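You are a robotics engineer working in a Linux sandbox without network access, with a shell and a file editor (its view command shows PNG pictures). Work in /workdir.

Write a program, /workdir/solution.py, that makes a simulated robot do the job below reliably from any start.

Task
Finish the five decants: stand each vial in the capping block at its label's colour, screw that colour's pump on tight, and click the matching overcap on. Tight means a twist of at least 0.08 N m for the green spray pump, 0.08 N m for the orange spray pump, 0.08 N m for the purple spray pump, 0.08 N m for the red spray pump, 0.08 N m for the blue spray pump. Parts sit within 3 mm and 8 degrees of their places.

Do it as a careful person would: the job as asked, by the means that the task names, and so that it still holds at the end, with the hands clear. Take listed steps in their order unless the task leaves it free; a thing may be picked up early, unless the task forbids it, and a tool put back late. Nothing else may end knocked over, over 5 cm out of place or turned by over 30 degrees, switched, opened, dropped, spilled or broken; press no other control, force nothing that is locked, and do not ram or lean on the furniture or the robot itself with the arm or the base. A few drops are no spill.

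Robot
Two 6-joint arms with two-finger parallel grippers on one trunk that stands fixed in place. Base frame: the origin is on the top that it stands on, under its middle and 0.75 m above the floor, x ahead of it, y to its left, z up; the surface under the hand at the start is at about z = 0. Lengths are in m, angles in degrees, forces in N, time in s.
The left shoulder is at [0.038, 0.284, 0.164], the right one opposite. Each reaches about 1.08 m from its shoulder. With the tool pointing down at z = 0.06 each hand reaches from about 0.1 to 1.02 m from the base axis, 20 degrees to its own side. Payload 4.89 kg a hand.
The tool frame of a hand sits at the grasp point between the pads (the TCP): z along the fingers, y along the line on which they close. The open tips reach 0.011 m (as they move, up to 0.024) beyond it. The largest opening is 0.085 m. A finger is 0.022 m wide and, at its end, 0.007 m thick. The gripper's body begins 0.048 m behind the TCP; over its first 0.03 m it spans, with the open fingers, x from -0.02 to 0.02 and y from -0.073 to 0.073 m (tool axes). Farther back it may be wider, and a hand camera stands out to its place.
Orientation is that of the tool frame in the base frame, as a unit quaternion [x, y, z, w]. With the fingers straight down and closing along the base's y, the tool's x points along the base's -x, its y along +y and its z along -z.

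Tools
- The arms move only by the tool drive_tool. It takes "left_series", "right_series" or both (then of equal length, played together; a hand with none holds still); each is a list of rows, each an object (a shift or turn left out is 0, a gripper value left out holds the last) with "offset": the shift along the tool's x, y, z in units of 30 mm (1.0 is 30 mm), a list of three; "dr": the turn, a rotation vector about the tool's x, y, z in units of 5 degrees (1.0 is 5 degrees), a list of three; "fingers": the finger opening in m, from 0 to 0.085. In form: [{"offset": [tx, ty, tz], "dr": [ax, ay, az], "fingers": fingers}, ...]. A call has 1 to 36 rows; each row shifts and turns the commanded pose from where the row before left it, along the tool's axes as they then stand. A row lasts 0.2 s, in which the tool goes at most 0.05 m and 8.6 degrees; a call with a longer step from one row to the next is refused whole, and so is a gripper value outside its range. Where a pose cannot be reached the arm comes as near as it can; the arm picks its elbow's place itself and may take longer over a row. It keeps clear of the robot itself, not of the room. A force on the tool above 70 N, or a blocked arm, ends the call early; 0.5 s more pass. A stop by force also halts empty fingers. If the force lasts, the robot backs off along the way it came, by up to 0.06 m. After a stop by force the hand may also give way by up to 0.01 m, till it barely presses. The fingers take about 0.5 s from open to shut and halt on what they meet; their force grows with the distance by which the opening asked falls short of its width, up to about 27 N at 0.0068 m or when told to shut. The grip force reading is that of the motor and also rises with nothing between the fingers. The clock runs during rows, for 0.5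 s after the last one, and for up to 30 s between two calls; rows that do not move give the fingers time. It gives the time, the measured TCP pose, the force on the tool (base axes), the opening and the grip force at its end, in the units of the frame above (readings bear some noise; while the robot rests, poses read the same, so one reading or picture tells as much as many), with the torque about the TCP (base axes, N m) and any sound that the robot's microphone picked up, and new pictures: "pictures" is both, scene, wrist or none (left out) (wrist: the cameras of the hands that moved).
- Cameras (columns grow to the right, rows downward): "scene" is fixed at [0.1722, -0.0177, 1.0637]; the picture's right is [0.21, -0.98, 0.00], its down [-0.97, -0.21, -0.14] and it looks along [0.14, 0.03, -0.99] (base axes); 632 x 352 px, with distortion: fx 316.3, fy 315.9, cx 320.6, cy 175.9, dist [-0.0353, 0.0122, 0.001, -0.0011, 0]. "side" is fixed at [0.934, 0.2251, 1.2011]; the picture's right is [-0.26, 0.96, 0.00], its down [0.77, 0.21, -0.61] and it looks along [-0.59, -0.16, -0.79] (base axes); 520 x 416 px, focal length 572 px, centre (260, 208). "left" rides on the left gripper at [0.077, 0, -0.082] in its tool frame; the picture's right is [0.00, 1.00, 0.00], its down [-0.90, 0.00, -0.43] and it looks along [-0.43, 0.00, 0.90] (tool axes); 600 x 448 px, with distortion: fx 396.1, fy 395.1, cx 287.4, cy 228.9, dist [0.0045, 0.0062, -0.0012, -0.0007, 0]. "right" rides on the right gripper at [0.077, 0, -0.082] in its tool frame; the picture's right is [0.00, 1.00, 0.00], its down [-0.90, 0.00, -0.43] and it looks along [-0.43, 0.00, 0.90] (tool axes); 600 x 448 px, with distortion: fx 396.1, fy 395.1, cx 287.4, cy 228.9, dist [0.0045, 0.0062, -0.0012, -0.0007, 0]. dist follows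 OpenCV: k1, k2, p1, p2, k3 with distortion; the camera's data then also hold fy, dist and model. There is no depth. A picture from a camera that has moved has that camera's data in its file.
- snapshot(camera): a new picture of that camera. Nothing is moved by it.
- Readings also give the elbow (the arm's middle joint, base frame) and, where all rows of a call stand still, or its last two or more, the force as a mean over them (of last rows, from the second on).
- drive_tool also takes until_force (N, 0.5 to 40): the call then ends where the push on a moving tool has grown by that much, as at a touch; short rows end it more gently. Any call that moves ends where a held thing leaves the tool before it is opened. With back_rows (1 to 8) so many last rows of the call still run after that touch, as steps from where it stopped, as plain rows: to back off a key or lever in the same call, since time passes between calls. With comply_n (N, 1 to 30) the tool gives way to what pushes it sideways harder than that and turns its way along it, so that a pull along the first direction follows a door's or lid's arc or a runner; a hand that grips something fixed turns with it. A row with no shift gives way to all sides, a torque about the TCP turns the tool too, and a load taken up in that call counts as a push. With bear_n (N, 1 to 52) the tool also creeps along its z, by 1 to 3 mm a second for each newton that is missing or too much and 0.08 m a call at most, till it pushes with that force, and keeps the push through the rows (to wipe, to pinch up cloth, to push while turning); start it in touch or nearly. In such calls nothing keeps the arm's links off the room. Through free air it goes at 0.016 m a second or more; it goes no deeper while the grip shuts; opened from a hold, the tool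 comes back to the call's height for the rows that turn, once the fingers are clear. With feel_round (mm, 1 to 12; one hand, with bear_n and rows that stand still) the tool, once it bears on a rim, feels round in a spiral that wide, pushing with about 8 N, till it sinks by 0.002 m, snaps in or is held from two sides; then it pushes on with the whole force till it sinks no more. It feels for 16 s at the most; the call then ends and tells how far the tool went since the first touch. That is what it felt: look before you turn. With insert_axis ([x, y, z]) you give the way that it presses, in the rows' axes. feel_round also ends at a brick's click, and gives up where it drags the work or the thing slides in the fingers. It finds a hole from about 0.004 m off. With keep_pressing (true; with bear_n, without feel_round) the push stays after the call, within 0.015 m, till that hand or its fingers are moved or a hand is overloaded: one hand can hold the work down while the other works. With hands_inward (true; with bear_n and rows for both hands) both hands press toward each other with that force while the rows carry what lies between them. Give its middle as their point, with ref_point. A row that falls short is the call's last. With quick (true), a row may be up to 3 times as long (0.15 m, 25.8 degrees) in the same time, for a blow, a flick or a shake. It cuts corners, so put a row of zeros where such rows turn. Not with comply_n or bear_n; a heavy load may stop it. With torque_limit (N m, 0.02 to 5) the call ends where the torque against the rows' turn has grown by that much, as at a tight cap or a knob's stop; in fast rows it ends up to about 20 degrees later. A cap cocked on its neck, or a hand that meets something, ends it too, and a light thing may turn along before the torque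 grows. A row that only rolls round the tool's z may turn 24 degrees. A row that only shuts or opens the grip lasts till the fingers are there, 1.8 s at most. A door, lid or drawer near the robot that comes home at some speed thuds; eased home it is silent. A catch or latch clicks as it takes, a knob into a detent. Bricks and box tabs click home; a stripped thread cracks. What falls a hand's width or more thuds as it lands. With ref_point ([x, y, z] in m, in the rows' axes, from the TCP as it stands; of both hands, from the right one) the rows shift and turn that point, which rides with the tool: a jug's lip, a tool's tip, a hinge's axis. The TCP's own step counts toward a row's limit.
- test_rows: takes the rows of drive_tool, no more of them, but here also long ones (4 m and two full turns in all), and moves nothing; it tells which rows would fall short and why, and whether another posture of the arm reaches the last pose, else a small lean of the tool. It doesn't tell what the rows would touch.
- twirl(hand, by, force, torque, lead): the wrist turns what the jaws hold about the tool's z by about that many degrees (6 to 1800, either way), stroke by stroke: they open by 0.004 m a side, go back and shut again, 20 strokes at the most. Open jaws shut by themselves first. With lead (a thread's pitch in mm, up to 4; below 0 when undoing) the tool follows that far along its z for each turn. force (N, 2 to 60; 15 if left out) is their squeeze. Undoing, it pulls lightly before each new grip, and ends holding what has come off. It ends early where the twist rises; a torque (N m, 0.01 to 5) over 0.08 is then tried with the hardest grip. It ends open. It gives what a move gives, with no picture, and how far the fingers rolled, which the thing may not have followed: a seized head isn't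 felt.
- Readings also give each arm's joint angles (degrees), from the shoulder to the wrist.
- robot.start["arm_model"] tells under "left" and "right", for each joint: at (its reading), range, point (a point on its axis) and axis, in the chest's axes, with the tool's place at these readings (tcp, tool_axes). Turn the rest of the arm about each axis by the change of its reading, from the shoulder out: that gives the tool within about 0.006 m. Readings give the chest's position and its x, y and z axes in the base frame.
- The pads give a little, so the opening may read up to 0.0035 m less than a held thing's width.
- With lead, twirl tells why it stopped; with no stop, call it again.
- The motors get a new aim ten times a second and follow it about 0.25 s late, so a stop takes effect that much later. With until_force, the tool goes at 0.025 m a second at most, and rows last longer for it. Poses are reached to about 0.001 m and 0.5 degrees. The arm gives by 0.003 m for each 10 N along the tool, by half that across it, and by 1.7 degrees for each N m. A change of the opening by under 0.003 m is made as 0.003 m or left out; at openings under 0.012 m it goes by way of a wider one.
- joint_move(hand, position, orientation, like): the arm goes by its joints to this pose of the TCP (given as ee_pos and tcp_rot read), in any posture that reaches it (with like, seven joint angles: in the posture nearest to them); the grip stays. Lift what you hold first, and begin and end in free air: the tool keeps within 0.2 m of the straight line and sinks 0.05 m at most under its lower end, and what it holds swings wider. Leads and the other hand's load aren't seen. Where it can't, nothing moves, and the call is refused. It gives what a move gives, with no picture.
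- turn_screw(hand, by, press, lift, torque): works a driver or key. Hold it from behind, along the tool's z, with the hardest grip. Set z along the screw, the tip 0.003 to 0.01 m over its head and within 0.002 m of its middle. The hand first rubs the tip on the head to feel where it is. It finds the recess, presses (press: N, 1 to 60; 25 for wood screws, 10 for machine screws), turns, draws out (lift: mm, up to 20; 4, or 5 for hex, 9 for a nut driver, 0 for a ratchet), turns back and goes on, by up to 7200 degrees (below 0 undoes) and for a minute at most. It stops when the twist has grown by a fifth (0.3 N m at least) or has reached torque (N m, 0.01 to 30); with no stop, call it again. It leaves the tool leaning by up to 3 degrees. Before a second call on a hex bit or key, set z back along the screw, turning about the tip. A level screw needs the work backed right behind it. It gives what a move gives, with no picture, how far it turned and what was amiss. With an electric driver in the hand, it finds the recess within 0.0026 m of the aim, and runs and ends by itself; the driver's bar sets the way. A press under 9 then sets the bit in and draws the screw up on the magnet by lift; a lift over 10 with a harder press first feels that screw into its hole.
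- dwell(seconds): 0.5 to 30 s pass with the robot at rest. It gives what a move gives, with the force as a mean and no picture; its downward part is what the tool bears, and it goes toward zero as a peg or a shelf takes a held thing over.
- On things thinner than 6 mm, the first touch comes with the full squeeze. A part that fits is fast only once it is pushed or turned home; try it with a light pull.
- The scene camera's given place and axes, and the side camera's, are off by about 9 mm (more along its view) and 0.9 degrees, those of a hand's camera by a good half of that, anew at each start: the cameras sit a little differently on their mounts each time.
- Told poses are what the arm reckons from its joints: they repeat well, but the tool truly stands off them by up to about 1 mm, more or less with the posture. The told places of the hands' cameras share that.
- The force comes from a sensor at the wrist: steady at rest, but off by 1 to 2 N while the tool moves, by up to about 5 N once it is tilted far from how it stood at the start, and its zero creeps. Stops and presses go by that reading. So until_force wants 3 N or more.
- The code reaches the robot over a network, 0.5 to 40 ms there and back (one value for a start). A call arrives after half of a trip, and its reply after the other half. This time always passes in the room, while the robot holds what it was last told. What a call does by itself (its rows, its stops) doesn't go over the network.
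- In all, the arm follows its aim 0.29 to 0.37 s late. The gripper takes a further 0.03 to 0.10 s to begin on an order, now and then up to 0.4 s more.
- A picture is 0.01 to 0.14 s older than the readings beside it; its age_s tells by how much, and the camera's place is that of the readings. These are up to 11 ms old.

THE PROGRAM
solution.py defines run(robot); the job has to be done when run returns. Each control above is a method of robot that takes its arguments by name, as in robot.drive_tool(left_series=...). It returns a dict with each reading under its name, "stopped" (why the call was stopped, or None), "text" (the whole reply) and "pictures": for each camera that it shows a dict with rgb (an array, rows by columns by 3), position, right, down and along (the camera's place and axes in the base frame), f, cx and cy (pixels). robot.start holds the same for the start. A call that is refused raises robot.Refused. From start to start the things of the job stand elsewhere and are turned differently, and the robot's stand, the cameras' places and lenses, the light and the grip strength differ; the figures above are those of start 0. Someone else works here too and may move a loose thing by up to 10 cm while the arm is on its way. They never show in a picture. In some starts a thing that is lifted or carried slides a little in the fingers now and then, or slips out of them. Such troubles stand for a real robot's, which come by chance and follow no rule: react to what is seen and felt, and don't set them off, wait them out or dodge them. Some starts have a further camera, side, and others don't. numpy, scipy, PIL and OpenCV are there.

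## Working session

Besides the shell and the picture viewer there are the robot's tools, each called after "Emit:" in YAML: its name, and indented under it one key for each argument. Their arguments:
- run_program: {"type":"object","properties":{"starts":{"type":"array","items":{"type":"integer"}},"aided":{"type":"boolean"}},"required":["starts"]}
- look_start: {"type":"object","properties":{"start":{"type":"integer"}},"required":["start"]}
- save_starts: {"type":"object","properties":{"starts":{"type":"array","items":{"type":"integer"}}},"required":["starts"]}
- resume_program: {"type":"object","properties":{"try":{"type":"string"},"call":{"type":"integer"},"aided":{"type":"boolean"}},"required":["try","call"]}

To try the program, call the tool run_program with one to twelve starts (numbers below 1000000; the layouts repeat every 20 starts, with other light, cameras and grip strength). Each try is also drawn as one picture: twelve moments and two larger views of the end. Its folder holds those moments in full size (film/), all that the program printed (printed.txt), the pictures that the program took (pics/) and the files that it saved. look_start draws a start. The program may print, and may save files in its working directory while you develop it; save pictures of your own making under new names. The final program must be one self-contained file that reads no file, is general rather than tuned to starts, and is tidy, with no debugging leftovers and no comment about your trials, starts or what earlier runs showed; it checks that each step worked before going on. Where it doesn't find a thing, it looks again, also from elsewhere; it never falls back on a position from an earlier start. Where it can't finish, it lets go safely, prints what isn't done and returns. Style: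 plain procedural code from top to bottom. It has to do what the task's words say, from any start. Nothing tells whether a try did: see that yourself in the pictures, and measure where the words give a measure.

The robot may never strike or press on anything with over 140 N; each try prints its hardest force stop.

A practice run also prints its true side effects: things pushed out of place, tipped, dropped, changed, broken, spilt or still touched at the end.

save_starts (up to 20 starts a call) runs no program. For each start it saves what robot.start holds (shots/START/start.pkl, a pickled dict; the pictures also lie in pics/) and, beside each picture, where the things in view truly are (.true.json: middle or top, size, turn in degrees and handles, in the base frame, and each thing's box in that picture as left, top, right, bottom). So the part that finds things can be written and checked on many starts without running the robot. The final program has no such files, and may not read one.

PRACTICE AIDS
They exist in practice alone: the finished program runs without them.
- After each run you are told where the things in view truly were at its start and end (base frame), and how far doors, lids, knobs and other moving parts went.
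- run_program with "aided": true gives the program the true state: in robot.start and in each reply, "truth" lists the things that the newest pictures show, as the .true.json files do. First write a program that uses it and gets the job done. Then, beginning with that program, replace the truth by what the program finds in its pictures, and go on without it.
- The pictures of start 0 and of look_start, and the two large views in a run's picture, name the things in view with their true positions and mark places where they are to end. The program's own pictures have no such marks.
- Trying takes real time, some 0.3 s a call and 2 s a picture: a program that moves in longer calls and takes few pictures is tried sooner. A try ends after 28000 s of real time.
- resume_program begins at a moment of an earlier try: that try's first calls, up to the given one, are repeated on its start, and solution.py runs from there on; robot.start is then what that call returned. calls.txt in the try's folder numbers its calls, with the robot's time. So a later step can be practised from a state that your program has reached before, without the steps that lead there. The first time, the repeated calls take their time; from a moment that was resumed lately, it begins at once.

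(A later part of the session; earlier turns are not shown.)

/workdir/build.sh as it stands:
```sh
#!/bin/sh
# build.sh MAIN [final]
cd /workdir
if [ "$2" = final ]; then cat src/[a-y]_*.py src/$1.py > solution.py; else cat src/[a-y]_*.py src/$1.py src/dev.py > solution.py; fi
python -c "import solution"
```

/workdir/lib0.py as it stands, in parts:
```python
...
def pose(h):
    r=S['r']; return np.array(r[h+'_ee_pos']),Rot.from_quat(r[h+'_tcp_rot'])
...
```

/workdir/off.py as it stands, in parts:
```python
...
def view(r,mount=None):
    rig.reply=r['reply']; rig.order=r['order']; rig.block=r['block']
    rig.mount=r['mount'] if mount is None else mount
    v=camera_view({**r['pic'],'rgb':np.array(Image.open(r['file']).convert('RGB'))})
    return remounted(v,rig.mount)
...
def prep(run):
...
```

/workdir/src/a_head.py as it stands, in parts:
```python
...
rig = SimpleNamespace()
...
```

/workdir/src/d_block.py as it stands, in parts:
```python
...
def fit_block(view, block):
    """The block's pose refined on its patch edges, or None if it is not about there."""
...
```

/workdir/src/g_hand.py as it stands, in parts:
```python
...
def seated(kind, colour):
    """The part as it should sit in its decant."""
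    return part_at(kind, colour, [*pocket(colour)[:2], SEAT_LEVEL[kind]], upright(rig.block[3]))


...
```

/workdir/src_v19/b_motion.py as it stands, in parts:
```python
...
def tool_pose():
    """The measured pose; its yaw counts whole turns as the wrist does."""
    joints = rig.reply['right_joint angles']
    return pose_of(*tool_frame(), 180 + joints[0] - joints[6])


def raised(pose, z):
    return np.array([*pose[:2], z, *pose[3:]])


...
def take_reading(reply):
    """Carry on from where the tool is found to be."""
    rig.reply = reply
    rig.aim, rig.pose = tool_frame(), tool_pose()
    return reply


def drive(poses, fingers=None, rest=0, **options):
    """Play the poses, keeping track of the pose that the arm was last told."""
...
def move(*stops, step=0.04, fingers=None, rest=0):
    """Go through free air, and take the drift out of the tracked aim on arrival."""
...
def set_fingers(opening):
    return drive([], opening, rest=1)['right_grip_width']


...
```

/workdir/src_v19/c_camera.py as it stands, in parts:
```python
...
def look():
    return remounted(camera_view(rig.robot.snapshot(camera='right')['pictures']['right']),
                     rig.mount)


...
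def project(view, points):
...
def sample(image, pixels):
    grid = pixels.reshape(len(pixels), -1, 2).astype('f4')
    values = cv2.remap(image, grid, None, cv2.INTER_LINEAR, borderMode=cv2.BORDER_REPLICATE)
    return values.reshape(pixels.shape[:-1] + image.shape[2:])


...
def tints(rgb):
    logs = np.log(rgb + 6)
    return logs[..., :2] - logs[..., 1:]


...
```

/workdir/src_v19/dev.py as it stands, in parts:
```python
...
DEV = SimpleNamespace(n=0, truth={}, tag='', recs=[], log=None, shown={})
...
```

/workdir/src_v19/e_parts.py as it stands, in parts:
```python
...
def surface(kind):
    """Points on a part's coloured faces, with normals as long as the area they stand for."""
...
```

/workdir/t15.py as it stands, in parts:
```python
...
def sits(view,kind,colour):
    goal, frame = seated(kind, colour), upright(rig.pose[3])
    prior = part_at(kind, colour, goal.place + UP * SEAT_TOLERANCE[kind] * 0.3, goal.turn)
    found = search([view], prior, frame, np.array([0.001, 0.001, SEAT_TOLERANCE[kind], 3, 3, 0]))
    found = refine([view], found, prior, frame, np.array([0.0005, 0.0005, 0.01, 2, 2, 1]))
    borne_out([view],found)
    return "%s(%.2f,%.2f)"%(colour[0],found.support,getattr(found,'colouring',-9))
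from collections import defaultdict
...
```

```bash
cd /workdir; python rep.py 22 | cut -c1-1100
```

```text
## runs/022_start23
 Vg: E68/74/15 h-0 | Vo: h19 FEEL h0 sit(s0.36,L-0.97) <NOTE find again> <FAILED the vial is not to be found> | Vp: sta(s0.57,L0.93) h0 | Vr: h-0 sit(s0.93,L-0.16) | Vb: h18 FEEL h-0 B[-0.3, -1.2, 0.2, -0.1]
 Pg: h-1 t128 t256 r[.11,.13] t355 | Pp: h-0 t128 t256 r[-.01,.12,.14] t361 | Pr: h-1 t128 t256 r[.01,.07,.06,.11,.13] t370 | Pb: h-1 t128 t256 r[.01,.11,.14] t358
 Og: h10 top1.4 | Op: h11 top1.5 | Or: h10 top1.2 | Ob: h10 top1.3 <real time 776 cpu 63>
## runs/022_start28
 Vg: h-0 | Vo: h-0 sit(s0.96,L-0.69) | Vp: h-0 | Vr: h-0 | Vb: h-0
 Pg: h5 FEEL h0 t128 t256 r[.,.11,.11,.13] t363 | Po: h-0 t128 t256 r[.13] t348 | Pp: h-0 t128 t256 r[.06,.09,.1,.13] t359 | Pr: h5 FEEL h0 t128 t256 r[.03,.04,.03,.02,.04,.03,.04,.04,.03,.04,.02,.02,.03,.03 t351 | Pb: h0 t128 t256 r[.02,.14] t356
 Og: h11 top1.5 | Oo: h10 top1.5 | Op: h10 top1.1 | Or: h1 top1.4 | Ob: h10 top1.4 <real time 827 cpu 53>
## runs/022_start30
 Vg: h0 | Vo: h13 FEEL h-1 B[0.6, -3.5, 0.0, -0.4] sit(s0.86,L-0.78) | Vp: h19 FEEL h0 | Vr: h-0 | Vb: h-0
 Pg: h0 t128 t256 r[.01,.1,.1,.13] t364 | Po: h-0 sit(s0.81,L0.05) <NOTE find again> sta(s0.90,L0.23) sta(s0.67,L0.13) h0 sit(s0.87,L0.08) <NOTE find again> sta(s0.97,L0.03) <TROUBLE it is no longer where it was> sit(s0.85,L0.05) <NOTE find again> sta(s0.96,L0.06) <TROUBLE it is no longer where it was> sit(s0.91,L0.02) <NOTE find again> sta(s0.94,L-0.00) <TROUBLE it is no longer where it was> sit(s0.87,L-0.03) <NOTE find again> <FAILED the pump could not be put in place> | Pp: sta(s0.54,L0.91) h4 FEEL h-1 t128 t256 r[.06,.09,.1,.15] t367 | Pr: h0 t128 t256 r[-.02,.08,.07,.13] t364 | Pb: h-0 t128 t256 r[.11,.12,.12,.13] t356
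 Og: h10 top1.3 | Op: sta(s0.42,L0.32) <TROUBLE it is no longer where it was> <NOTE find again> sta(s0.49,L0.33) h10 top1.0 | Or: h10 top10.9 top1.4 | Ob: h14 FEEL h10 top1.3 <real time 919 cpu 110>
## runs/022_start34
 Vg: h19 FEEL h0 | Vo: h0 sit(s0.29,L-0.98) <NOTE find again> <FAILED the vial is not to be found> | Vp: h1 | Vr: h0 sit(s1.00,L-0.44) | Vb: h19 FEEL h0 B[0.1, -2.2, -0.0, -0.7]
 Pg: h5 FEEL h-0 t93 t186 t279 r[-.01,.07,.04,.03,.04,.08,.1,.12] t383 r[.07,.11,.14] t400 | Pp: h0 t128 t256 r[.01,.1,.12,.14] t361 | Pr: h-0 t128 t256 r[.08,.1,.11,.12,.14] t365 | Pb: h4 FEEL SLID [-0. 0.2 1.9] [-0.2 -0.7 -0. ] s 0.93 0.93 h0 t128 t256 r[.07,.1,.12,.16] t363
 Og: h10 top1.1 | Op: h10 top1.1 | Or: h10 top1.2 | Ob: h10 top1.2 <real time 882 cpu 62>
## runs/022_start37
 Vg: h1 | Vo: h0 sit(s0.57,L-0.85) | Vp: h20 FEEL h1 | Vr: h1 sit(s0.96,L0.17) | Vb: h1
 Pg: h6 FEEL h-1 t128 t256 r[.,.05,.07,.1,.11,.13] t372 | Po: h0 t128 t256 r[.09,.09,.05,.06,.1,.11,.13] t370 | Pp: h5 FEEL h-1 t128 t256 r[.,.14] t360 | Pr: h1 t128 t256 r[.09,.12,.13] t358 | Pb: h1 t128 t256 r[.11,.12,.15] t357
 Og: h11 top1.7 | Oo: h11 sit(s0.77,L0.34) top1.8 | Op: h12 top1.5 | Or: h11 top1.6 | Ob: sta(s0.51,L0.92) h11 top1.5 <real time 1100 cpu 53>
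## runs/022_start39
 Vg: h-0 | Vo: h0 sit(s0.82,L-0.86) | Vp: h-0 | Vr: h0 sit(s0.93,L0.19) | Vb: h-0
 Pg: h-0 t128 t256 r[.,.11,.14] t358 | Po: h4 FEEL h-1 t128 t256 r[.1,.11,.13] t361 | Pp: h5 FEEL h-1 t128 t256 r[.02,.13] t356 | Pr: h-1 t128 t256 r[-.01,.13] t356 | Pb: h-0 t128 t256 r[.01,.11,.13] t359
 Og: h0 top1.3 top1.1 top1.2 <FAILED the overcap does not click on> | Oo: h1 sit(s0.75,L0.32) top1.2 | Op: h9 top1.1 | Or: h10 top1.2 | Ob: h10 top1.0 <real time 996 cpu 57>
```

```bash
cd /workdir && awk '/===== overcap green/{f=1} /===== overcap orange/{f=0} f' runs/022_start39/log.txt | sed 's/stopped in row \([0-9]*\) (right hand): the force on the tool changed by as much as was asked; the commanded pose now lies on the row.s line,as far along as the tool got/STOP\1/' | cut -c1-200 | tail -32; awk '/===== overcap red/{f=1} /===== overcap blue/{f=0} f' runs/022_start30/log.txt | sed 's/stopped in row \([0-9]*\) (right hand): the force on the tool changed by as much as was asked; the commanded pose now lies on the row.s line,as far along as the tool got/STOP\1/' | cut -c1-200 | tail -28
```

```text
#463 pic down overcap green
      T green overcap [302, 39, 74] 35.0 0 rel[0.4, 1.0, -18.7]
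   >> grip [-0.  -0.1 -0.1] [-0.3 -1.4 -0. ] s 0.79 0.81
   >> height 0.2 True
#464 611s drive  [301.6,38.0,92.7] yaw=225.6 z=[0.2,0.2] F=[0.3,0.5,-0.4] Tz=0.0 w=25.7  ['heard: snap']
#465 613s drive  [301.6,38.4,117.3] yaw=225.6 z=[0.2,0.2] F=[0.1,0.6,-0.9] Tz=-0.03 w=25.7  
#466 614s drive  [301.4,38.0,139.2] yaw=225.6 z=[0.2,0.2] F=[0.0,0.5,-0.8] Tz=-0.02 w=25.7  
#468 615s drive  [301.6,38.3,140.2] yaw=225.6 z=[0.2,0.2] F=[-0.2,0.2,0.4] Tz=0.01 w=25.7  
#469 pic after overcap green
   >> edges 107 116 31
   >> block [-0.14  0.75  0.15 -0.34]
   >> sits [-0.2  0.   0.4] lean 0.1 s 0.91 L 0.97
#472 617s drive  [301.8,38.9,140.0] yaw=225.6 z=[0.2,0.2] F=[0.3,0.6,0.4] Tz=0.01 w=0.0  
#473 618s drive  [301.6,38.8,125.6] yaw=225.6 z=[0.2,0.2] F=[-0.3,0.1,-0.2] Tz=0.0 w=0.0  
#474 620s drive {'until_force': 3} [301.4,38.6,111.7] yaw=225.6 z=[0.2,0.2] F=[-0.1,0.0,1.1] Tz=0.0 w=0.0 STOP8 
   >> NOTE top 1.3
#475 623s drive {'until_force': 25} [301.9,39.1,111.7] yaw=225.6 z=[0.2,0.2] F=[-0.7,-0.8,1.6] Tz=0.0 w=0.0 STOP13 
#476 624s drive  [302.1,39.1,139.4] yaw=225.6 z=[0.2,0.2] F=[0.0,0.6,-1.0] Tz=-0.01 w=0.0  
#478 626s drive  [301.0,38.6,139.1] yaw=225.6 z=[0.1,-0.3] F=[0.0,0.2,0.0] Tz=0.0 w=0.0  
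#479 627s drive  [301.5,38.6,124.8] yaw=225.6 z=[0.1,-0.3] F=[0.4,0.3,0.1] Tz=0.0 w=0.0  
#480 629s drive {'until_force': 3} [301.7,38.4,111.5] yaw=225.6 z=[0.1,-0.3] F=[0.3,0.5,1.3] Tz=0.0 w=0.0 STOP8 
   >> NOTE top 1.1
#481 633s drive {'until_force': 32} [302.4,39.2,111.7] yaw=225.8 z=[-0.1,-0.0] F=[-0.3,-0.2,3.0] Tz=0.0 w=0.0 STOP18 
#482 634s drive  [301.7,38.6,138.9] yaw=225.8 z=[0.0,0.0] F=[0.0,0.2,-1.0] Tz=-0.03 w=0.0  
#484 636s drive  [301.0,37.9,138.9] yaw=225.8 z=[-0.1,-0.0] F=[0.1,0.1,-0.1] Tz=0.0 w=0.0  
#485 637s drive  [301.1,38.3,124.7] yaw=225.8 z=[-0.1,-0.0] F=[-0.1,0.2,-0.1] Tz=0.0 w=0.0  
#486 639s drive {'until_force': 3} [301.2,38.4,111.6] yaw=225.8 z=[-0.1,-0.0] F=[0.0,0.2,1.0] Tz=0.0 w=0.0 STOP8 
   >> NOTE top 1.2
#487 643s drive {'until_force': 40} [301.7,38.8,111.5] yaw=225.8 z=[-0.1,-0.0] F=[-0.6,0.5,2.7] Tz=0.0 w=0.0 STOP19 
#488 645s drive  [301.7,38.5,139.1] yaw=225.8 z=[0.0,0.0] F=[-0.1,0.5,-1.4] Tz=-0.02 w=0.0  
   >> FAILED the overcap does not click on
#489 646s drive  [301.3,38.2,164.8] yaw=225.8 z=[-0.1,-0.0] F=[0.0,0.3,-0.9] Tz=-0.02 w=0.0  
#880 821s drive  [220.8,-23.7,144.9] yaw=232.8 z=[0.6,0.7] F=[0.1,-0.1,-0.1] Tz=-0.02 w=16.0  
   >> aim error [-0.4 -0.5]
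#881 824s drive {'until_force': 3.5} [221.0,-23.7,102.6] yaw=232.8 z=[0.6,0.7] F=[-0.7,-0.2,0.9] Tz=-0.04 w=16.0 STOP12 
#882 pic down overcap red
      T red overcap [221, -24, 84] -96.0 1 rel[0.0, -0.3, -18.6]
   >> grip [-0.   0.2 -0.2] [-0.2 -2.1 -0. ] s 0.81 0.50
   >> height 10.3 True
#883 825s drive  [221.0,-23.7,102.5] yaw=232.8 z=[0.6,0.7] F=[-0.3,0.2,-0.5] Tz=-0.04 w=26.0  
#884 826s drive  [221.0,-23.8,127.3] yaw=232.8 z=[0.6,0.7] F=[-1.1,0.1,-0.4] Tz=-0.04 w=26.0  
#885 827s drive  [221.0,-23.9,139.6] yaw=232.8 z=[0.6,0.7] F=[-0.3,-0.3,-0.3] Tz=-0.06 w=26.0  
#887 829s drive  [221.6,-22.9,140.3] yaw=232.8 z=[0.6,0.7] F=[-0.4,-0.4,-0.6] Tz=-0.02 w=26.0  
#888 pic after overcap red
      T red overcap [221, -25, 84] -95.0 4 
   >> edges 176 188 53
   >> block [ 0.04  0.06  0.01 -0.04]
   >> sits [2.  0.2 8.5] lean 4.5 s 0.77 L 0.59
#891 830s drive  [221.7,-22.5,140.0] yaw=232.8 z=[-0.2,-0.2] F=[-0.6,-0.3,0.3] Tz=-0.03 w=0.0  
#892 831s drive  [221.5,-22.6,125.0] yaw=232.8 z=[-0.2,-0.2] F=[-0.5,-0.4,-0.1] Tz=-0.02 w=0.0  
#893 833s drive {'until_force': 3} [221.7,-22.1,121.3] yaw=232.8 z=[-0.2,-0.2] F=[0.2,0.1,0.7] Tz=-0.02 w=0.0 STOP4 
   >> NOTE top 10.9
#894 836s drive {'until_force': 25} [222.7,-22.1,121.2] yaw=232.8 z=[0.0,0.3] F=[-1.3,0.7,2.9] Tz=-0.01 w=0.0 STOP14 
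#895 837s drive  [221.6,-22.6,139.3] yaw=232.8 z=[0.2,0.2] F=[-0.8,0.3,-0.6] Tz=-0.04 w=0.0  
#897 838s drive  [221.0,-23.3,139.4] yaw=232.8 z=[-0.4,-0.3] F=[0.0,0.3,0.4] Tz=-0.02 w=0.0  
#898 839s drive  [221.1,-23.3,124.5] yaw=232.8 z=[-0.4,-0.3] F=[-0.1,-0.1,0.0] Tz=0.0 w=0.0  
#899 841s drive {'until_force': 3} [222.2,-22.7,111.8] yaw=232.8 z=[0.2,-0.3] F=[0.5,0.4,0.7] Tz=-0.01 w=0.0 STOP8 
   >> NOTE top 1.4
#900 845s drive {'until_force': 32} [222.8,-22.2,110.4] yaw=232.8 z=[0.2,-0.3] F=[-0.9,-1.1,2.6] Tz=-0.02 w=0.0 STOP17 ['heard: snap']
#901 846s drive  [221.5,-23.2,139.1] yaw=232.8 z=[0.2,-0.3] F=[-0.6,0.0,-0.6] Tz=-0.03 w=0.0  
```

```bash
cd /workdir && python off.py 3 0.75 - 22.30:after_vial_orange 22.34:after_vial_orange 22.23:after_vial_orange 22.30:hover_overcap_purple 22.39:after_overcap_green 22.30:after_overcap_red && python -c "
from PIL import Image; print(Image.open('/workdir/v/a.png').size)"
```

```text
(1350, 1008)
```

View /workdir/v/a.png

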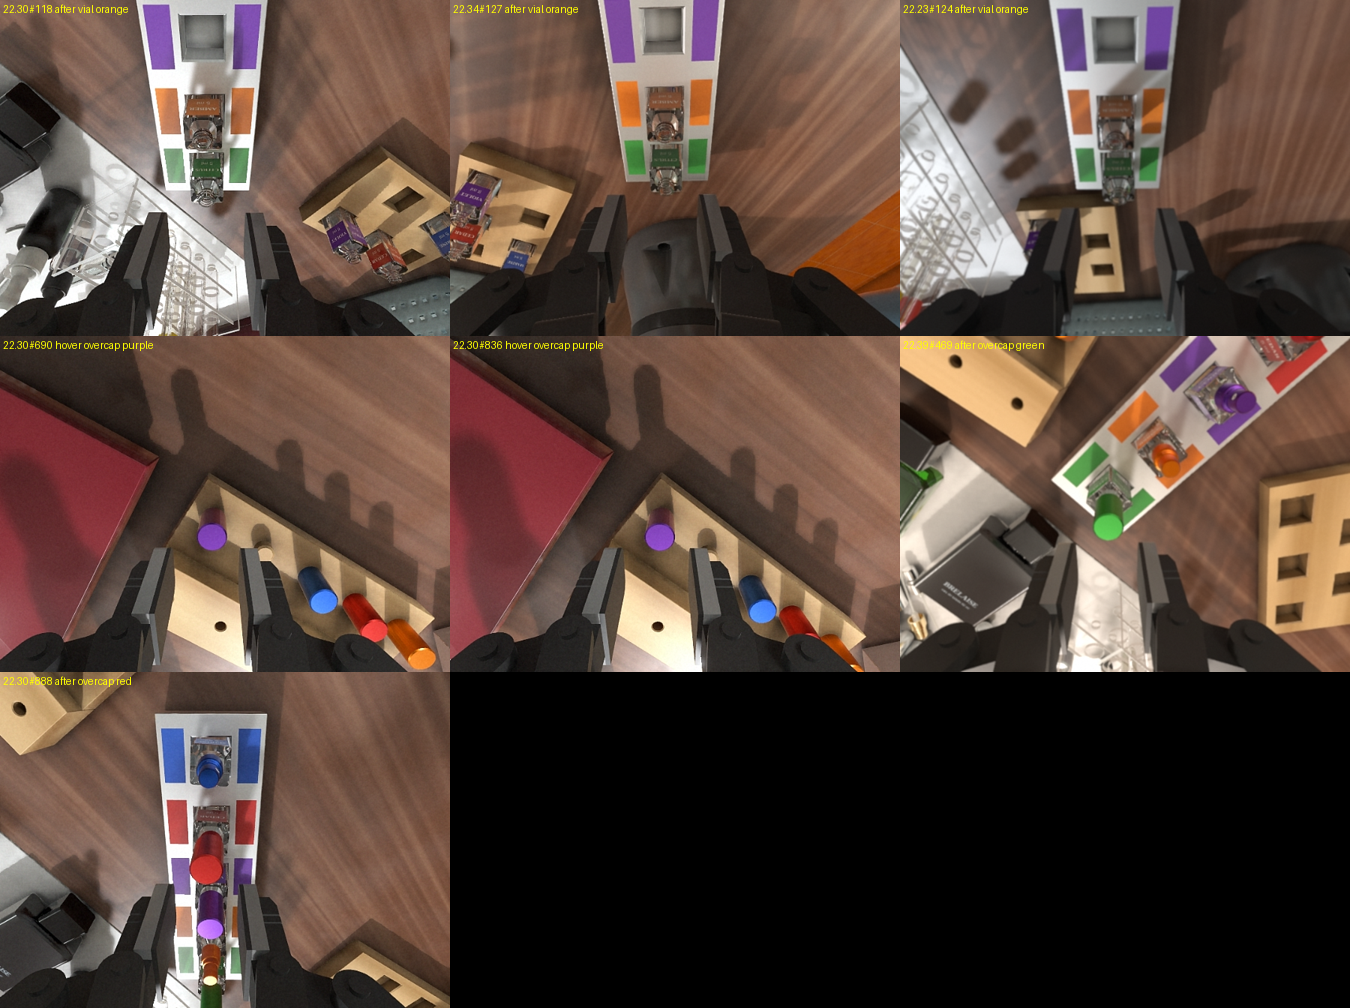

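```bash
cd /workdir && cat > lg.sh <<'E'
#!/bin/sh
# lg.sh run_dir_suffix 'from' 'to' 
awk "/$2/{f=1} /$3/{f=0} f" runs/$1/log.txt | sed 's/stopped in row \([0-9]*\) (right hand): the force on the tool changed by as much as was asked; the commanded pose now lies on the row.s line,as far along as the tool got/STOP\1/' | cut -c1-${4:-200}
E
chmod +x lg.sh; ./lg.sh 022_start39 '===== overcap green' '^#465' | tail -12; grep -h "snap" runs/022*/log.txt | sed 's/stopped in row \([0-9]*\).*got/STOP\1/' | awk '{print $4,$5,$6,$9,$12}' | tr '\n' ';' | cut -c1-2500; sed -n 455,468p runs/022_start39/calls.txt | cut -c1-200
```

```text
      T green overcap [302, 38, 147] 35.0 0 rel[0.3, 0.3, -18.4]
   >> edges 115 121 37
   >> block [-0.17 -0.77 -0.44  0.34]
   >> grip [-0.   0.  -0.2] [-0. -1. -0.] s 0.77 0.77
#461 607s drive  [301.4,38.0,144.7] yaw=225.6 z=[0.2,0.2] F=[0.3,0.5,0.2] Tz=0.0 w=15.5  
   >> aim error [0.1 0.3]
#462 610s drive {'until_force': 3.5} [301.6,38.0,92.7] yaw=225.6 z=[0.2,0.2] F=[-0.1,0.4,0.7] Tz=0.0 w=15.5 STOP13 
#463 pic down overcap green
      T green overcap [302, 39, 74] 35.0 0 rel[0.4, 1.0, -18.7]
   >> grip [-0.  -0.1 -0.1] [-0.3 -1.4 -0. ] s 0.79 0.81
   >> height 0.2 True
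#464 611s drive  [301.6,38.0,92.7] yaw=225.6 z=[0.2,0.2] F=[0.3,0.5,-0.4] Tz=0.0 w=25.7  ['heard: snap']
{'until_force': 25} [243.0,176.3,110.5] F=[-1.3,-1.0,2.7] STOP16;{'until_force': 25} [231.6,90.9,110.3] F=[0.1,0.0,2.7] STOP15;{'until_force': 25} [227.2,48.3,110.6] F=[-0.9,-1.1,2.8] STOP15;{'until_force': 25} [221.2,6.0,110.6] F=[-0.2,-0.7,3.5] STOP15;{'until_force': 25} [278.2,185.1,110.5] F=[-1.0,-0.7,3.0] STOP16;{'until_force': 25} [237.6,170.0,110.5] F=[-1.0,-0.1,2.8] STOP15;{'until_force': 25} [197.2,155.8,110.2] F=[-1.4,0.3,3.2] STOP17;{'until_force': 25} [156.6,141.5,110.4] F=[-0.3,0.3,3.1] STOP16;{'until_force': 25} [115.4,127.0,110.4] F=[-1.2,-1.0,3.2] STOP15;{'until_force': 25} [300.2,80.6,110.4] F=[-0.9,-0.8,2.8] STOP15;{'until_force': 25} [248.5,11.6,110.5] F=[-0.9,-0.9,2.4] STOP14;{'until_force': 32} [222.8,-22.2,110.4] F=[-0.9,-1.1,2.6] STOP17;{'until_force': 25} [196.3,-56.0,110.3] F=[-0.6,-0.6,2.2] STOP13;{'until_force': 25} [151.0,260.6,110.0] F=[0.1,-0.5,4.0] STOP17;{'until_force': 25} [185.2,180.9,110.3] F=[0.0,0.2,4.0] STOP16;{'until_force': 25} [202.0,141.7,110.0] F=[0.3,0.0,2.8] STOP15;{'until_force': 25} [219.1,102.2,110.3] F=[-0.2,0.4,3.8] STOP15;{'until_force': 25} [183.2,154.5,111.1] F=[0.2,-0.9,3.3] STOP15;{'until_force': 25} [195.4,113.6,110.7] F=[0.2,-0.1,3.1] STOP15;{'until_force': 25} [208.5,72.0,110.9] F=[0.0,-0.7,3.4] STOP15;{'until_force': 25} [221.9,31.6,110.8] F=[0.0,0.9,3.2] STOP14;{'until_force': 25} [234.8,-10.5,110.7] F=[-0.4,-0.2,3.5] STOP14;[301.6,38.0,92.7] yaw=225.6 z=[0.2,0.2] w=25.7 ;{'until_force': 25} [259.3,38.8,110.3] F=[-0.6,-0.8,3.3] STOP15;{'until_force': 25} [216.3,38.8,110.4] F=[-0.6,-0.8,3.2] STOP15;{'until_force': 25} [173.2,38.6,110.6] F=[-0.4,-0.6,2.9] STOP14;{'until_force': 25} [130.0,38.9,110.4] F=[0.1,0.4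,2.4] STOP15;
455 599.5 s drive_tool
456 599.6 s test_rows
457 599.6 s test_rows
458 599.6 s test_rows
459 604.7 s drive_tool
460 604.7 s snapshot
461 606.7 s drive_tool
462 610.0 s drive_tool
463 610.0 s snapshot
464 611.3 s drive_tool
465 612.6 s drive_tool
466 613.7 s drive_tool
467 613.7 s test_rows
468 615.1 s drive_tool
```

```bash
cd /workdir && cat src/z_exp.py; cat > src/z_exp.py <<'E'

def run(robot):
    rig.robot, rig.loose, rig.placed, rig.grip = robot, {}, [], None
    take_reading(robot.start)
    rig.mount, rig.cast = np.zeros(6), np.zeros(2, 'f4')
    p = np.array([0.3016, 0.0387, 0.14, rig.pose[3], 0, 0])
    move(p, fingers=0.027, rest=1)
    move(raised(p, 0.0927), step=0.01, rest=1)
    set_fingers(0.0)
    look()
    move(raised(p, 0.1007), step=0.003, rest=1)
    look()
    move(raised(p, 0.0930), step=0.003, rest=1)
    look()
    for k in range(4):
        drive([rig.pose - [0, 0, 0, 3, 0, 0]], rest=3)
    look()
    set_fingers(0.027)
    move(raised(rig.pose, 0.14))
    look()
E
./build.sh z_exp
```

```text
def run(robot):
    rig.robot = robot; take_reading(robot.start); rig.mount = np.zeros(6)
    base = rig.pose.copy(); base[4:] = 0; base[2] -= 0.0008
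    def show():
        look(); T = DEV.truth
        return '%.0f p%.0f v%.0f b%.0f T%.0f w%.1f' % (300 - tool_pose()[3], T['green spray pump']['yaw'], T['citrus decant vial']['yaw'], T['capping block']['yaw'], 100 * rig.reply['right_wrist_torque'][2], rig.reply['right_grip_width'] * 1e3)
    drive([], rest=2); out = [show()]
    move(base - [0, 0, 0, 72, 0, 0]); out.append(show())
    for k in range(18):
        drive([rig.pose - [0, 0, 0, 4, 0, 0]], rest=1); out.append(show())
    set_fingers(0.021); out.append(show())
    print(' | '.join(out))
```

Emit:
resume_program:
  try: "022_start39"
  call: 488
  aided: true

```text
start 39: the program ran to its end; ended at 661 s after 16 calls; force stops 0; side effects: none; picture: runs/023_start39/film.png
truly, at the start (base frame, m): capping block middle [0.216, 0.038, 0.016], turned -180.0 degrees; citrus decant vial middle [0.277, 0.248, 0.034], turned -123.0 degrees; amber decant vial middle [0.193, 0.206, 0.034], turned -123.0 degrees; violet decant vial middle [0.218, 0.158, 0.034], turned -123.0 degrees; cedar decant vial middle [0.248, 0.203, 0.034], turned -123.0 degrees; marine decant vial middle [0.222, 0.252, 0.034], turned -123.0 degrees; green spray pump middle [0.313, -0.111, 0.036], turned -80.0 degrees; green overcap middle [0.269, -0.156, 0.034], turned -80.0 degrees; orange spray pump middle [0.325, -0.184, 0.036], turned -80.0 degrees; orange overcap middle [0.251, -0.046, 0.034], turned -80.0 degrees; purple spray pump middle [0.3, -0.038, 0.036], turned -80.0 degrees; purple overcap middle [0.275, -0.192, 0.034], turned -80.0 degrees; red overcap middle [0.257, -0.083, 0.034], turned -80.0 degrees; blue spray pump middle [0.306, -0.074, 0.036], turned -80.0 degrees; blue overcap middle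 [0.263, -0.119, 0.034], turned -80.0 degrees; dropper cap middle [0.466, 0.134, 0.054], turned 120.0 degrees
truly, at the end (base frame, m): capping block middle [0.216, 0.038, 0.016], turned -180.0 degrees; citrus decant vial middle [0.302, 0.039, 0.04], turned 177.0 degrees; amber decant vial middle [0.259, 0.039, 0.04], turned 177.0 degrees; violet decant vial middle [0.216, 0.038, 0.04], turned 177.0 degrees; cedar decant vial middle [0.173, 0.038, 0.04], turned 177.0 degrees; marine decant vial middle [0.13, 0.038, 0.04], turned 177.0 degrees; green spray pump middle [0.302, 0.039, 0.056], turned 4.0 degrees; green overcap middle [0.302, 0.039, 0.074], turned 25.0 degrees; orange spray pump middle [0.259, 0.039, 0.056], turned 76.0 degrees; orange overcap middle [0.251, -0.046, 0.034], turned -80.0 degrees; purple spray pump middle [0.216, 0.038, 0.056], turned 19.0 degrees; purple overcap middle [0.276, -0.192, 0.034], turned -80.0 degrees; red overcap middle [0.257, -0.082, 0.034], turned -80.0 degrees; blue spray pump middle [0.13, 0.038, 0.056], turned -48.0 degrees; blue overcap middle [0.263, -0.119, 0.034], turned -80.0 degrees; flacon cap middle [0.383, 0.029, 0.015], turned 84.0 degrees
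```

```bash
cd /workdir && grep -E "^#|green|citrus" runs/023_start39/log.txt | cut -c1-170
```

```text
      T citrus decant vial [302, 39, 40] 179.0 0 
      T green spray pump [302, 39, 56] 7.0 0 
      T green overcap [302, 39, 74] 36.0 0 
#1 646s drive  [301.8,38.7,140.1] yaw=225.8 z=[0.0,0.0] F=[-0.2,0.2,-1.3] Tz=-0.03 w=26.7  
#2 648s drive  [301.4,38.5,92.4] yaw=225.8 z=[0.0,0.0] F=[-0.4,0.0,0.1] Tz=-0.01 w=26.7  
#3 649s drive  [301.4,38.4,92.5] yaw=225.8 z=[-0.1,-0.0] F=[-0.4,0.1,0.1] Tz=0.0 w=15.5  
#4 pic 
#5 651s drive  [301.4,38.4,100.2] yaw=225.8 z=[0.0,0.0] F=[0.0,0.6,-1.2] Tz=-0.02 w=15.5  
#6 pic 
      T citrus decant vial [302, 39, 47] 179.0 0 
      T green spray pump [302, 39, 63] 7.0 0 rel[0.6, 0.6, -37.2]
      T green overcap [302, 39, 82] 36.0 0 rel[0.6, 0.6, -18.2]
#7 652s drive  [301.2,38.4,92.6] yaw=225.8 z=[0.0,0.0] F=[-0.2,0.2,-0.6] Tz=0.0 w=15.5  
#8 pic 
      T citrus decant vial [302, 39, 40] 179.0 0 
      T green spray pump [302, 39, 56] 7.0 0 rel[0.8, 0.6, -36.6]
      T green overcap [302, 39, 75] 36.0 0 rel[0.8, 0.6, -17.6]
#9 654s drive  [301.3,38.3,92.6] yaw=222.7 z=[0.0,-0.1] F=[0.3,-0.9,-0.1] Tz=0.03 w=15.5  
#10 656s drive  [301.3,38.2,92.5] yaw=219.6 z=[0.0,-0.1] F=[-0.1,-0.2,0.0] Tz=0.02 w=15.5  
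#11 657s drive  [301.3,38.2,92.5] yaw=216.9 z=[0.0,-0.1] F=[0.2,0.2,-0.1] Tz=0.02 w=15.5  
#12 658s drive  [301.3,38.3,92.5] yaw=213.8 z=[0.0,-0.1] F=[-0.1,0.4,0.3] Tz=0.02 w=15.5  
#13 pic 
      T green spray pump [302, 39, 56] 4.0 0 rel[0.7, 0.7, -36.5]
      T green overcap [302, 39, 74] 24.0 0 rel[0.7, 0.7, -18.5]
#14 660s drive  [301.3,38.3,92.5] yaw=213.8 z=[0.0,-0.1] F=[0.2,0.6,0.0] Tz=0.0 w=26.7  
#15 661s drive  [301.4,38.4,139.8] yaw=213.8 z=[0.0,-0.1] F=[0.4,0.2,-0.9] Tz=-0.03 w=26.7  
#16 pic 
```

```bash
cd /workdir && ./build.sh z_main && cat > t17.py <<'E'
from off import *
import io
from collections import defaultdict
DEV.log=io.StringIO()
def tint(view,part):
    points,normals=surface(part.kind); points=part.turn.apply(points)+part.place; normals=part.turn.apply(normals)
    area=np.clip(((view.place-points)*normals).sum(1),0,None)
    t=tints(sample(view.rgb,project(view,points)))-rig.cast
    return (t*area[:,None]).sum(0)/area.sum()
A=defaultdict(list)
for run in ('19.10','19.17','19.6','22.30','22.39','22.37','22.34','22.23','22.28'):
    R=prep(run); done=set()
    for r in R:
        w=r['tag'].split()
        if w and w[0]=='after':
            v=view(r); rig.pose=tool_pose(); b=fit_block(v,r['block'])
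            if b is None: continue
            rig.block=b; k,c=w[1:]; 
            if (k,c) in done: continue
            done.add((k,c))
            A[k,c,'present'].append(tint(v,seated(k,c)))
            if k=='vial':
                A['pump',c,'absent'].append(tint(v,seated('pump',c)))
                i=rig.order.index(c)
                for j in (i-1,i+1):
                    if 0<=j<5 and ('vial',rig.order[j]) not in done: A['vial',rig.order[j],'absent'].append(tint(v,seated('vial',rig.order[j])))
for k in sorted(A):
    if k[0]!='overcap': print(k,' '.join('%.2f,%.2f'%tuple(t) for t in A[k]).replace('0.','.'))
E
python t17.py
```

```text
('pump', 'blue', 'absent') .34,.00 .21,-.02 .16,.06 .26,.00 .21,.01 .20,-.00 .16,.01 .20,-.01 .31,.02
('pump', 'blue', 'present') -.41,-.68 -.38,-.66 -.32,-.69 -.36,-.70 -.36,-.68 -.39,-.71 -.36,-.66 -.35,-.64 -.40,-.73
('pump', 'green', 'absent') .13,.11 .09,.05 .03,.04 .13,.11 .12,.09 .09,.07 .21,.15 .13,.13 .10,.06
('pump', 'green', 'present') -.63,.74 -.60,.72 -.63,.74 -.62,.77 -.60,.76 -.61,.75 -.58,.71 -.56,.70 -.60,.71
('pump', 'orange', 'absent') -.07,.22 -.05,.17 .08,.04 -.00,.16 -.05,.16 -.02,.18 .04,.15 -.03,.16 -.00,.21
('pump', 'orange', 'present') .72,1.00 .73,.96 .65,1.04 .65,.78 .68,1.02 .69,1.04 .71,.97
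('pump', 'purple', 'absent') .29,.21 .22,.13 .05,-.01 .24,.16 .21,.14 .21,.11 .12,.02 .21,.10 .25,.14
('pump', 'purple', 'present') .59,-.88 .58,-.85 .53,-.77 .59,-.83 .57,-.84 .58,-.85 .56,-.83 .54,-.78 .56,-.84
('pump', 'red', 'absent') .23,-.17 .15,-.13 .07,.02 .18,-.13 .14,-.11 .16,-.09 .15,-.06 .16,-.11 .21,-.12
('pump', 'red', 'present') 1.21,.01 .96,-.01 1.10,.02 1.20,.02 1.11,.04 1.21,.01 1.16,.04 1.07,-.04 1.20,-.01
('vial', 'blue', 'absent') -.01,-.00 -.01,-.00 -.00,-.00 -.00,.01 .00,.01 -.00,.00 .00,.01 .00,.02 -.01,-.00
('vial', 'blue', 'present') -.27,-.51 -.16,-.39 -.12,-.36 -.23,-.47 -.14,-.37 -.14,-.37 -.07,-.24 -.12,-.34 -.19,-.44
('vial', 'green', 'present') -.57,.60 -.64,.61 -.26,.29 -.63,.64 -.37,.40 -.63,.66 -.26,.29 -.27,.29 -.39,.40
('vial', 'orange', 'absent') .01,.03 .01,.02 -.02,.01 .02,.03 -.00,.01 .01,.01 -.00,.00 .00,.02 -.01,.00
('vial', 'orange', 'present') .49,.53 .40,.31 .35,.37 .44,.40 .42,.36 .41,.35 .36,.25 .37,.28 .46,.43
('vial', 'purple', 'absent') -.01,.00 -.01,-.00 -.00,.00 -.00,.01 -.00,.00 -.00,-.00 -.01,.01 .00,.02 -.01,.00
('vial', 'purple', 'present') .32,-.57 .20,-.40 .25,-.35 .25,-.44 .24,-.43 .20,-.35 .44,-.74 .20,-.39 .25,-.48
('vial', 'red', 'absent') -.01,-.00 -.01,-.00 -.01,-.01 .00,.01 -.00,.01 -.00,.00 .02,-.01 .00,.02 -.01,.00
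('vial', 'red', 'present') .71,.03 .48,.01 .55,.01 .65,.03 .54,.03 .54,.02 .46,.03 .49,.03 .60,.03
```

```bash
cd /workdir && cat > t18.py <<'E'
import re,glob,sys,numpy as np
VN=dict(zip(('green','orange','purple','red','blue'),('citrus','amber','violet','cedar','marine')))
T=[];F=[];H=[]
for run in sys.argv[1:]:
  for d in sorted(glob.glob('runs/%03d_*'%int(run))):
    truth={}
    for l in open(d+'/log.txt'):
        m=re.match(r'\s+T (.*?) \[(-?\d+), (-?\d+), (-?\d+)\]',l)
        if m: truth[m[1]]=np.array(list(map(int,m.groups()[1:])))
        m=re.match(r'\s+>> cand (\w+) (\w+) \[(.*?)\] lean (\d+) s (\S+) (\w+) L (\S+)',l)
        if m:
            n={'vial':VN[m[2]]+' decant vial','pump':m[2]+' spray pump','overcap':m[2]+' overcap'}[m[1]]
            p=np.array(list(map(float,m[3].split())))
            good=n in truth and np.linalg.norm(p[:2]-truth[n][:2])<4
            (T if good else F).append((float(m[5]),float(m[7]),m[1][0]+m[2][0]+('' if int(m[4])<3 else '/')))
        m=re.match(r'\s+>> standing (\w+) (\w+) .* s (\S+) L (\S+)',l)
        if m: H.append((float(m[3]),float(m[4]),m[1][0]+m[2][0]))
k=lambda a:a[0]+0.5*a[1]
print(len(T),len(F),len(H))
print('true',sorted(T,key=k)[:14]); print('false',sorted(F,key=k)[::-1][:14]); print('hover',sorted(H,key=k)[:14])
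E
python t18.py 19 22; grep -n "find_again\|NOTE find" -A30 runs/022_start23/log.txt | grep cand | head -20
```

```text
242 153 301
true [(0.56, 0.35, 'vo'), (0.66, 0.52, 'op'), (0.72, 0.41, 'po'), (0.63, 0.59, 'vp'), (0.63, 0.59, 'vp'), (0.69, 0.51, 'op'), (0.69, 0.55, 'op'), (0.67, 0.59, 'vp'), (0.71, 0.56, 'op'), (0.71, 0.57, 'op'), (0.74, 0.52, 'op'), (0.84, 0.32, 'vr'), (0.74, 0.53, 'op'), (0.85, 0.32, 'vr')]
false [(0.39, 0.96, 'po/'), (0.43, 0.51, 'op/'), (0.37, 0.49, 'vo'), (0.24, 0.74, 'pp'), (0.09, 0.96, 'pg'), (0.35, 0.26, 'po/'), (0.36, 0.21, 'po/'), (0.29, 0.31, 'vo/'), (0.22, 0.29, 'vr'), (0.2, 0.33, 'vo'), (0.38, -0.04, 'ob'), (0.38, -0.04, 'ob'), (0.37, -0.04, 'ob'), (0.18, 0.3, 'vr')]
hover [(0.42, 0.32, 'op'), (0.49, 0.33, 'op'), (0.67, 0.13, 'po'), (0.67, 0.31, 'oo'), (0.45, 0.9, 'ob'), (0.62, 0.57, 'ob'), (0.68, 0.49, 'op'), (0.5, 0.88, 'vg'), (0.94, -0.0, 'po'), (0.65, 0.58, 'ob'), (0.51, 0.92, 'ob'), (0.97, 0.03, 'po'), (0.96, 0.06, 'po'), (0.72, 0.55, 'ob')]
163-   >> cand vial orange [226.  161.1   9.2] lean 51 s 0.36 False L -0.30
164-   >> cand vial orange [252.1 137.5   0. ] lean 0 s 0.21 False L -0.25
165-   >> cand vial orange [269.4 150.6  10.8] lean 48 s 0.24 False L nan
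166-   >> cand vial orange [-303.5   81.4   71.5] lean 63 s 0.00 False L -9.00
```

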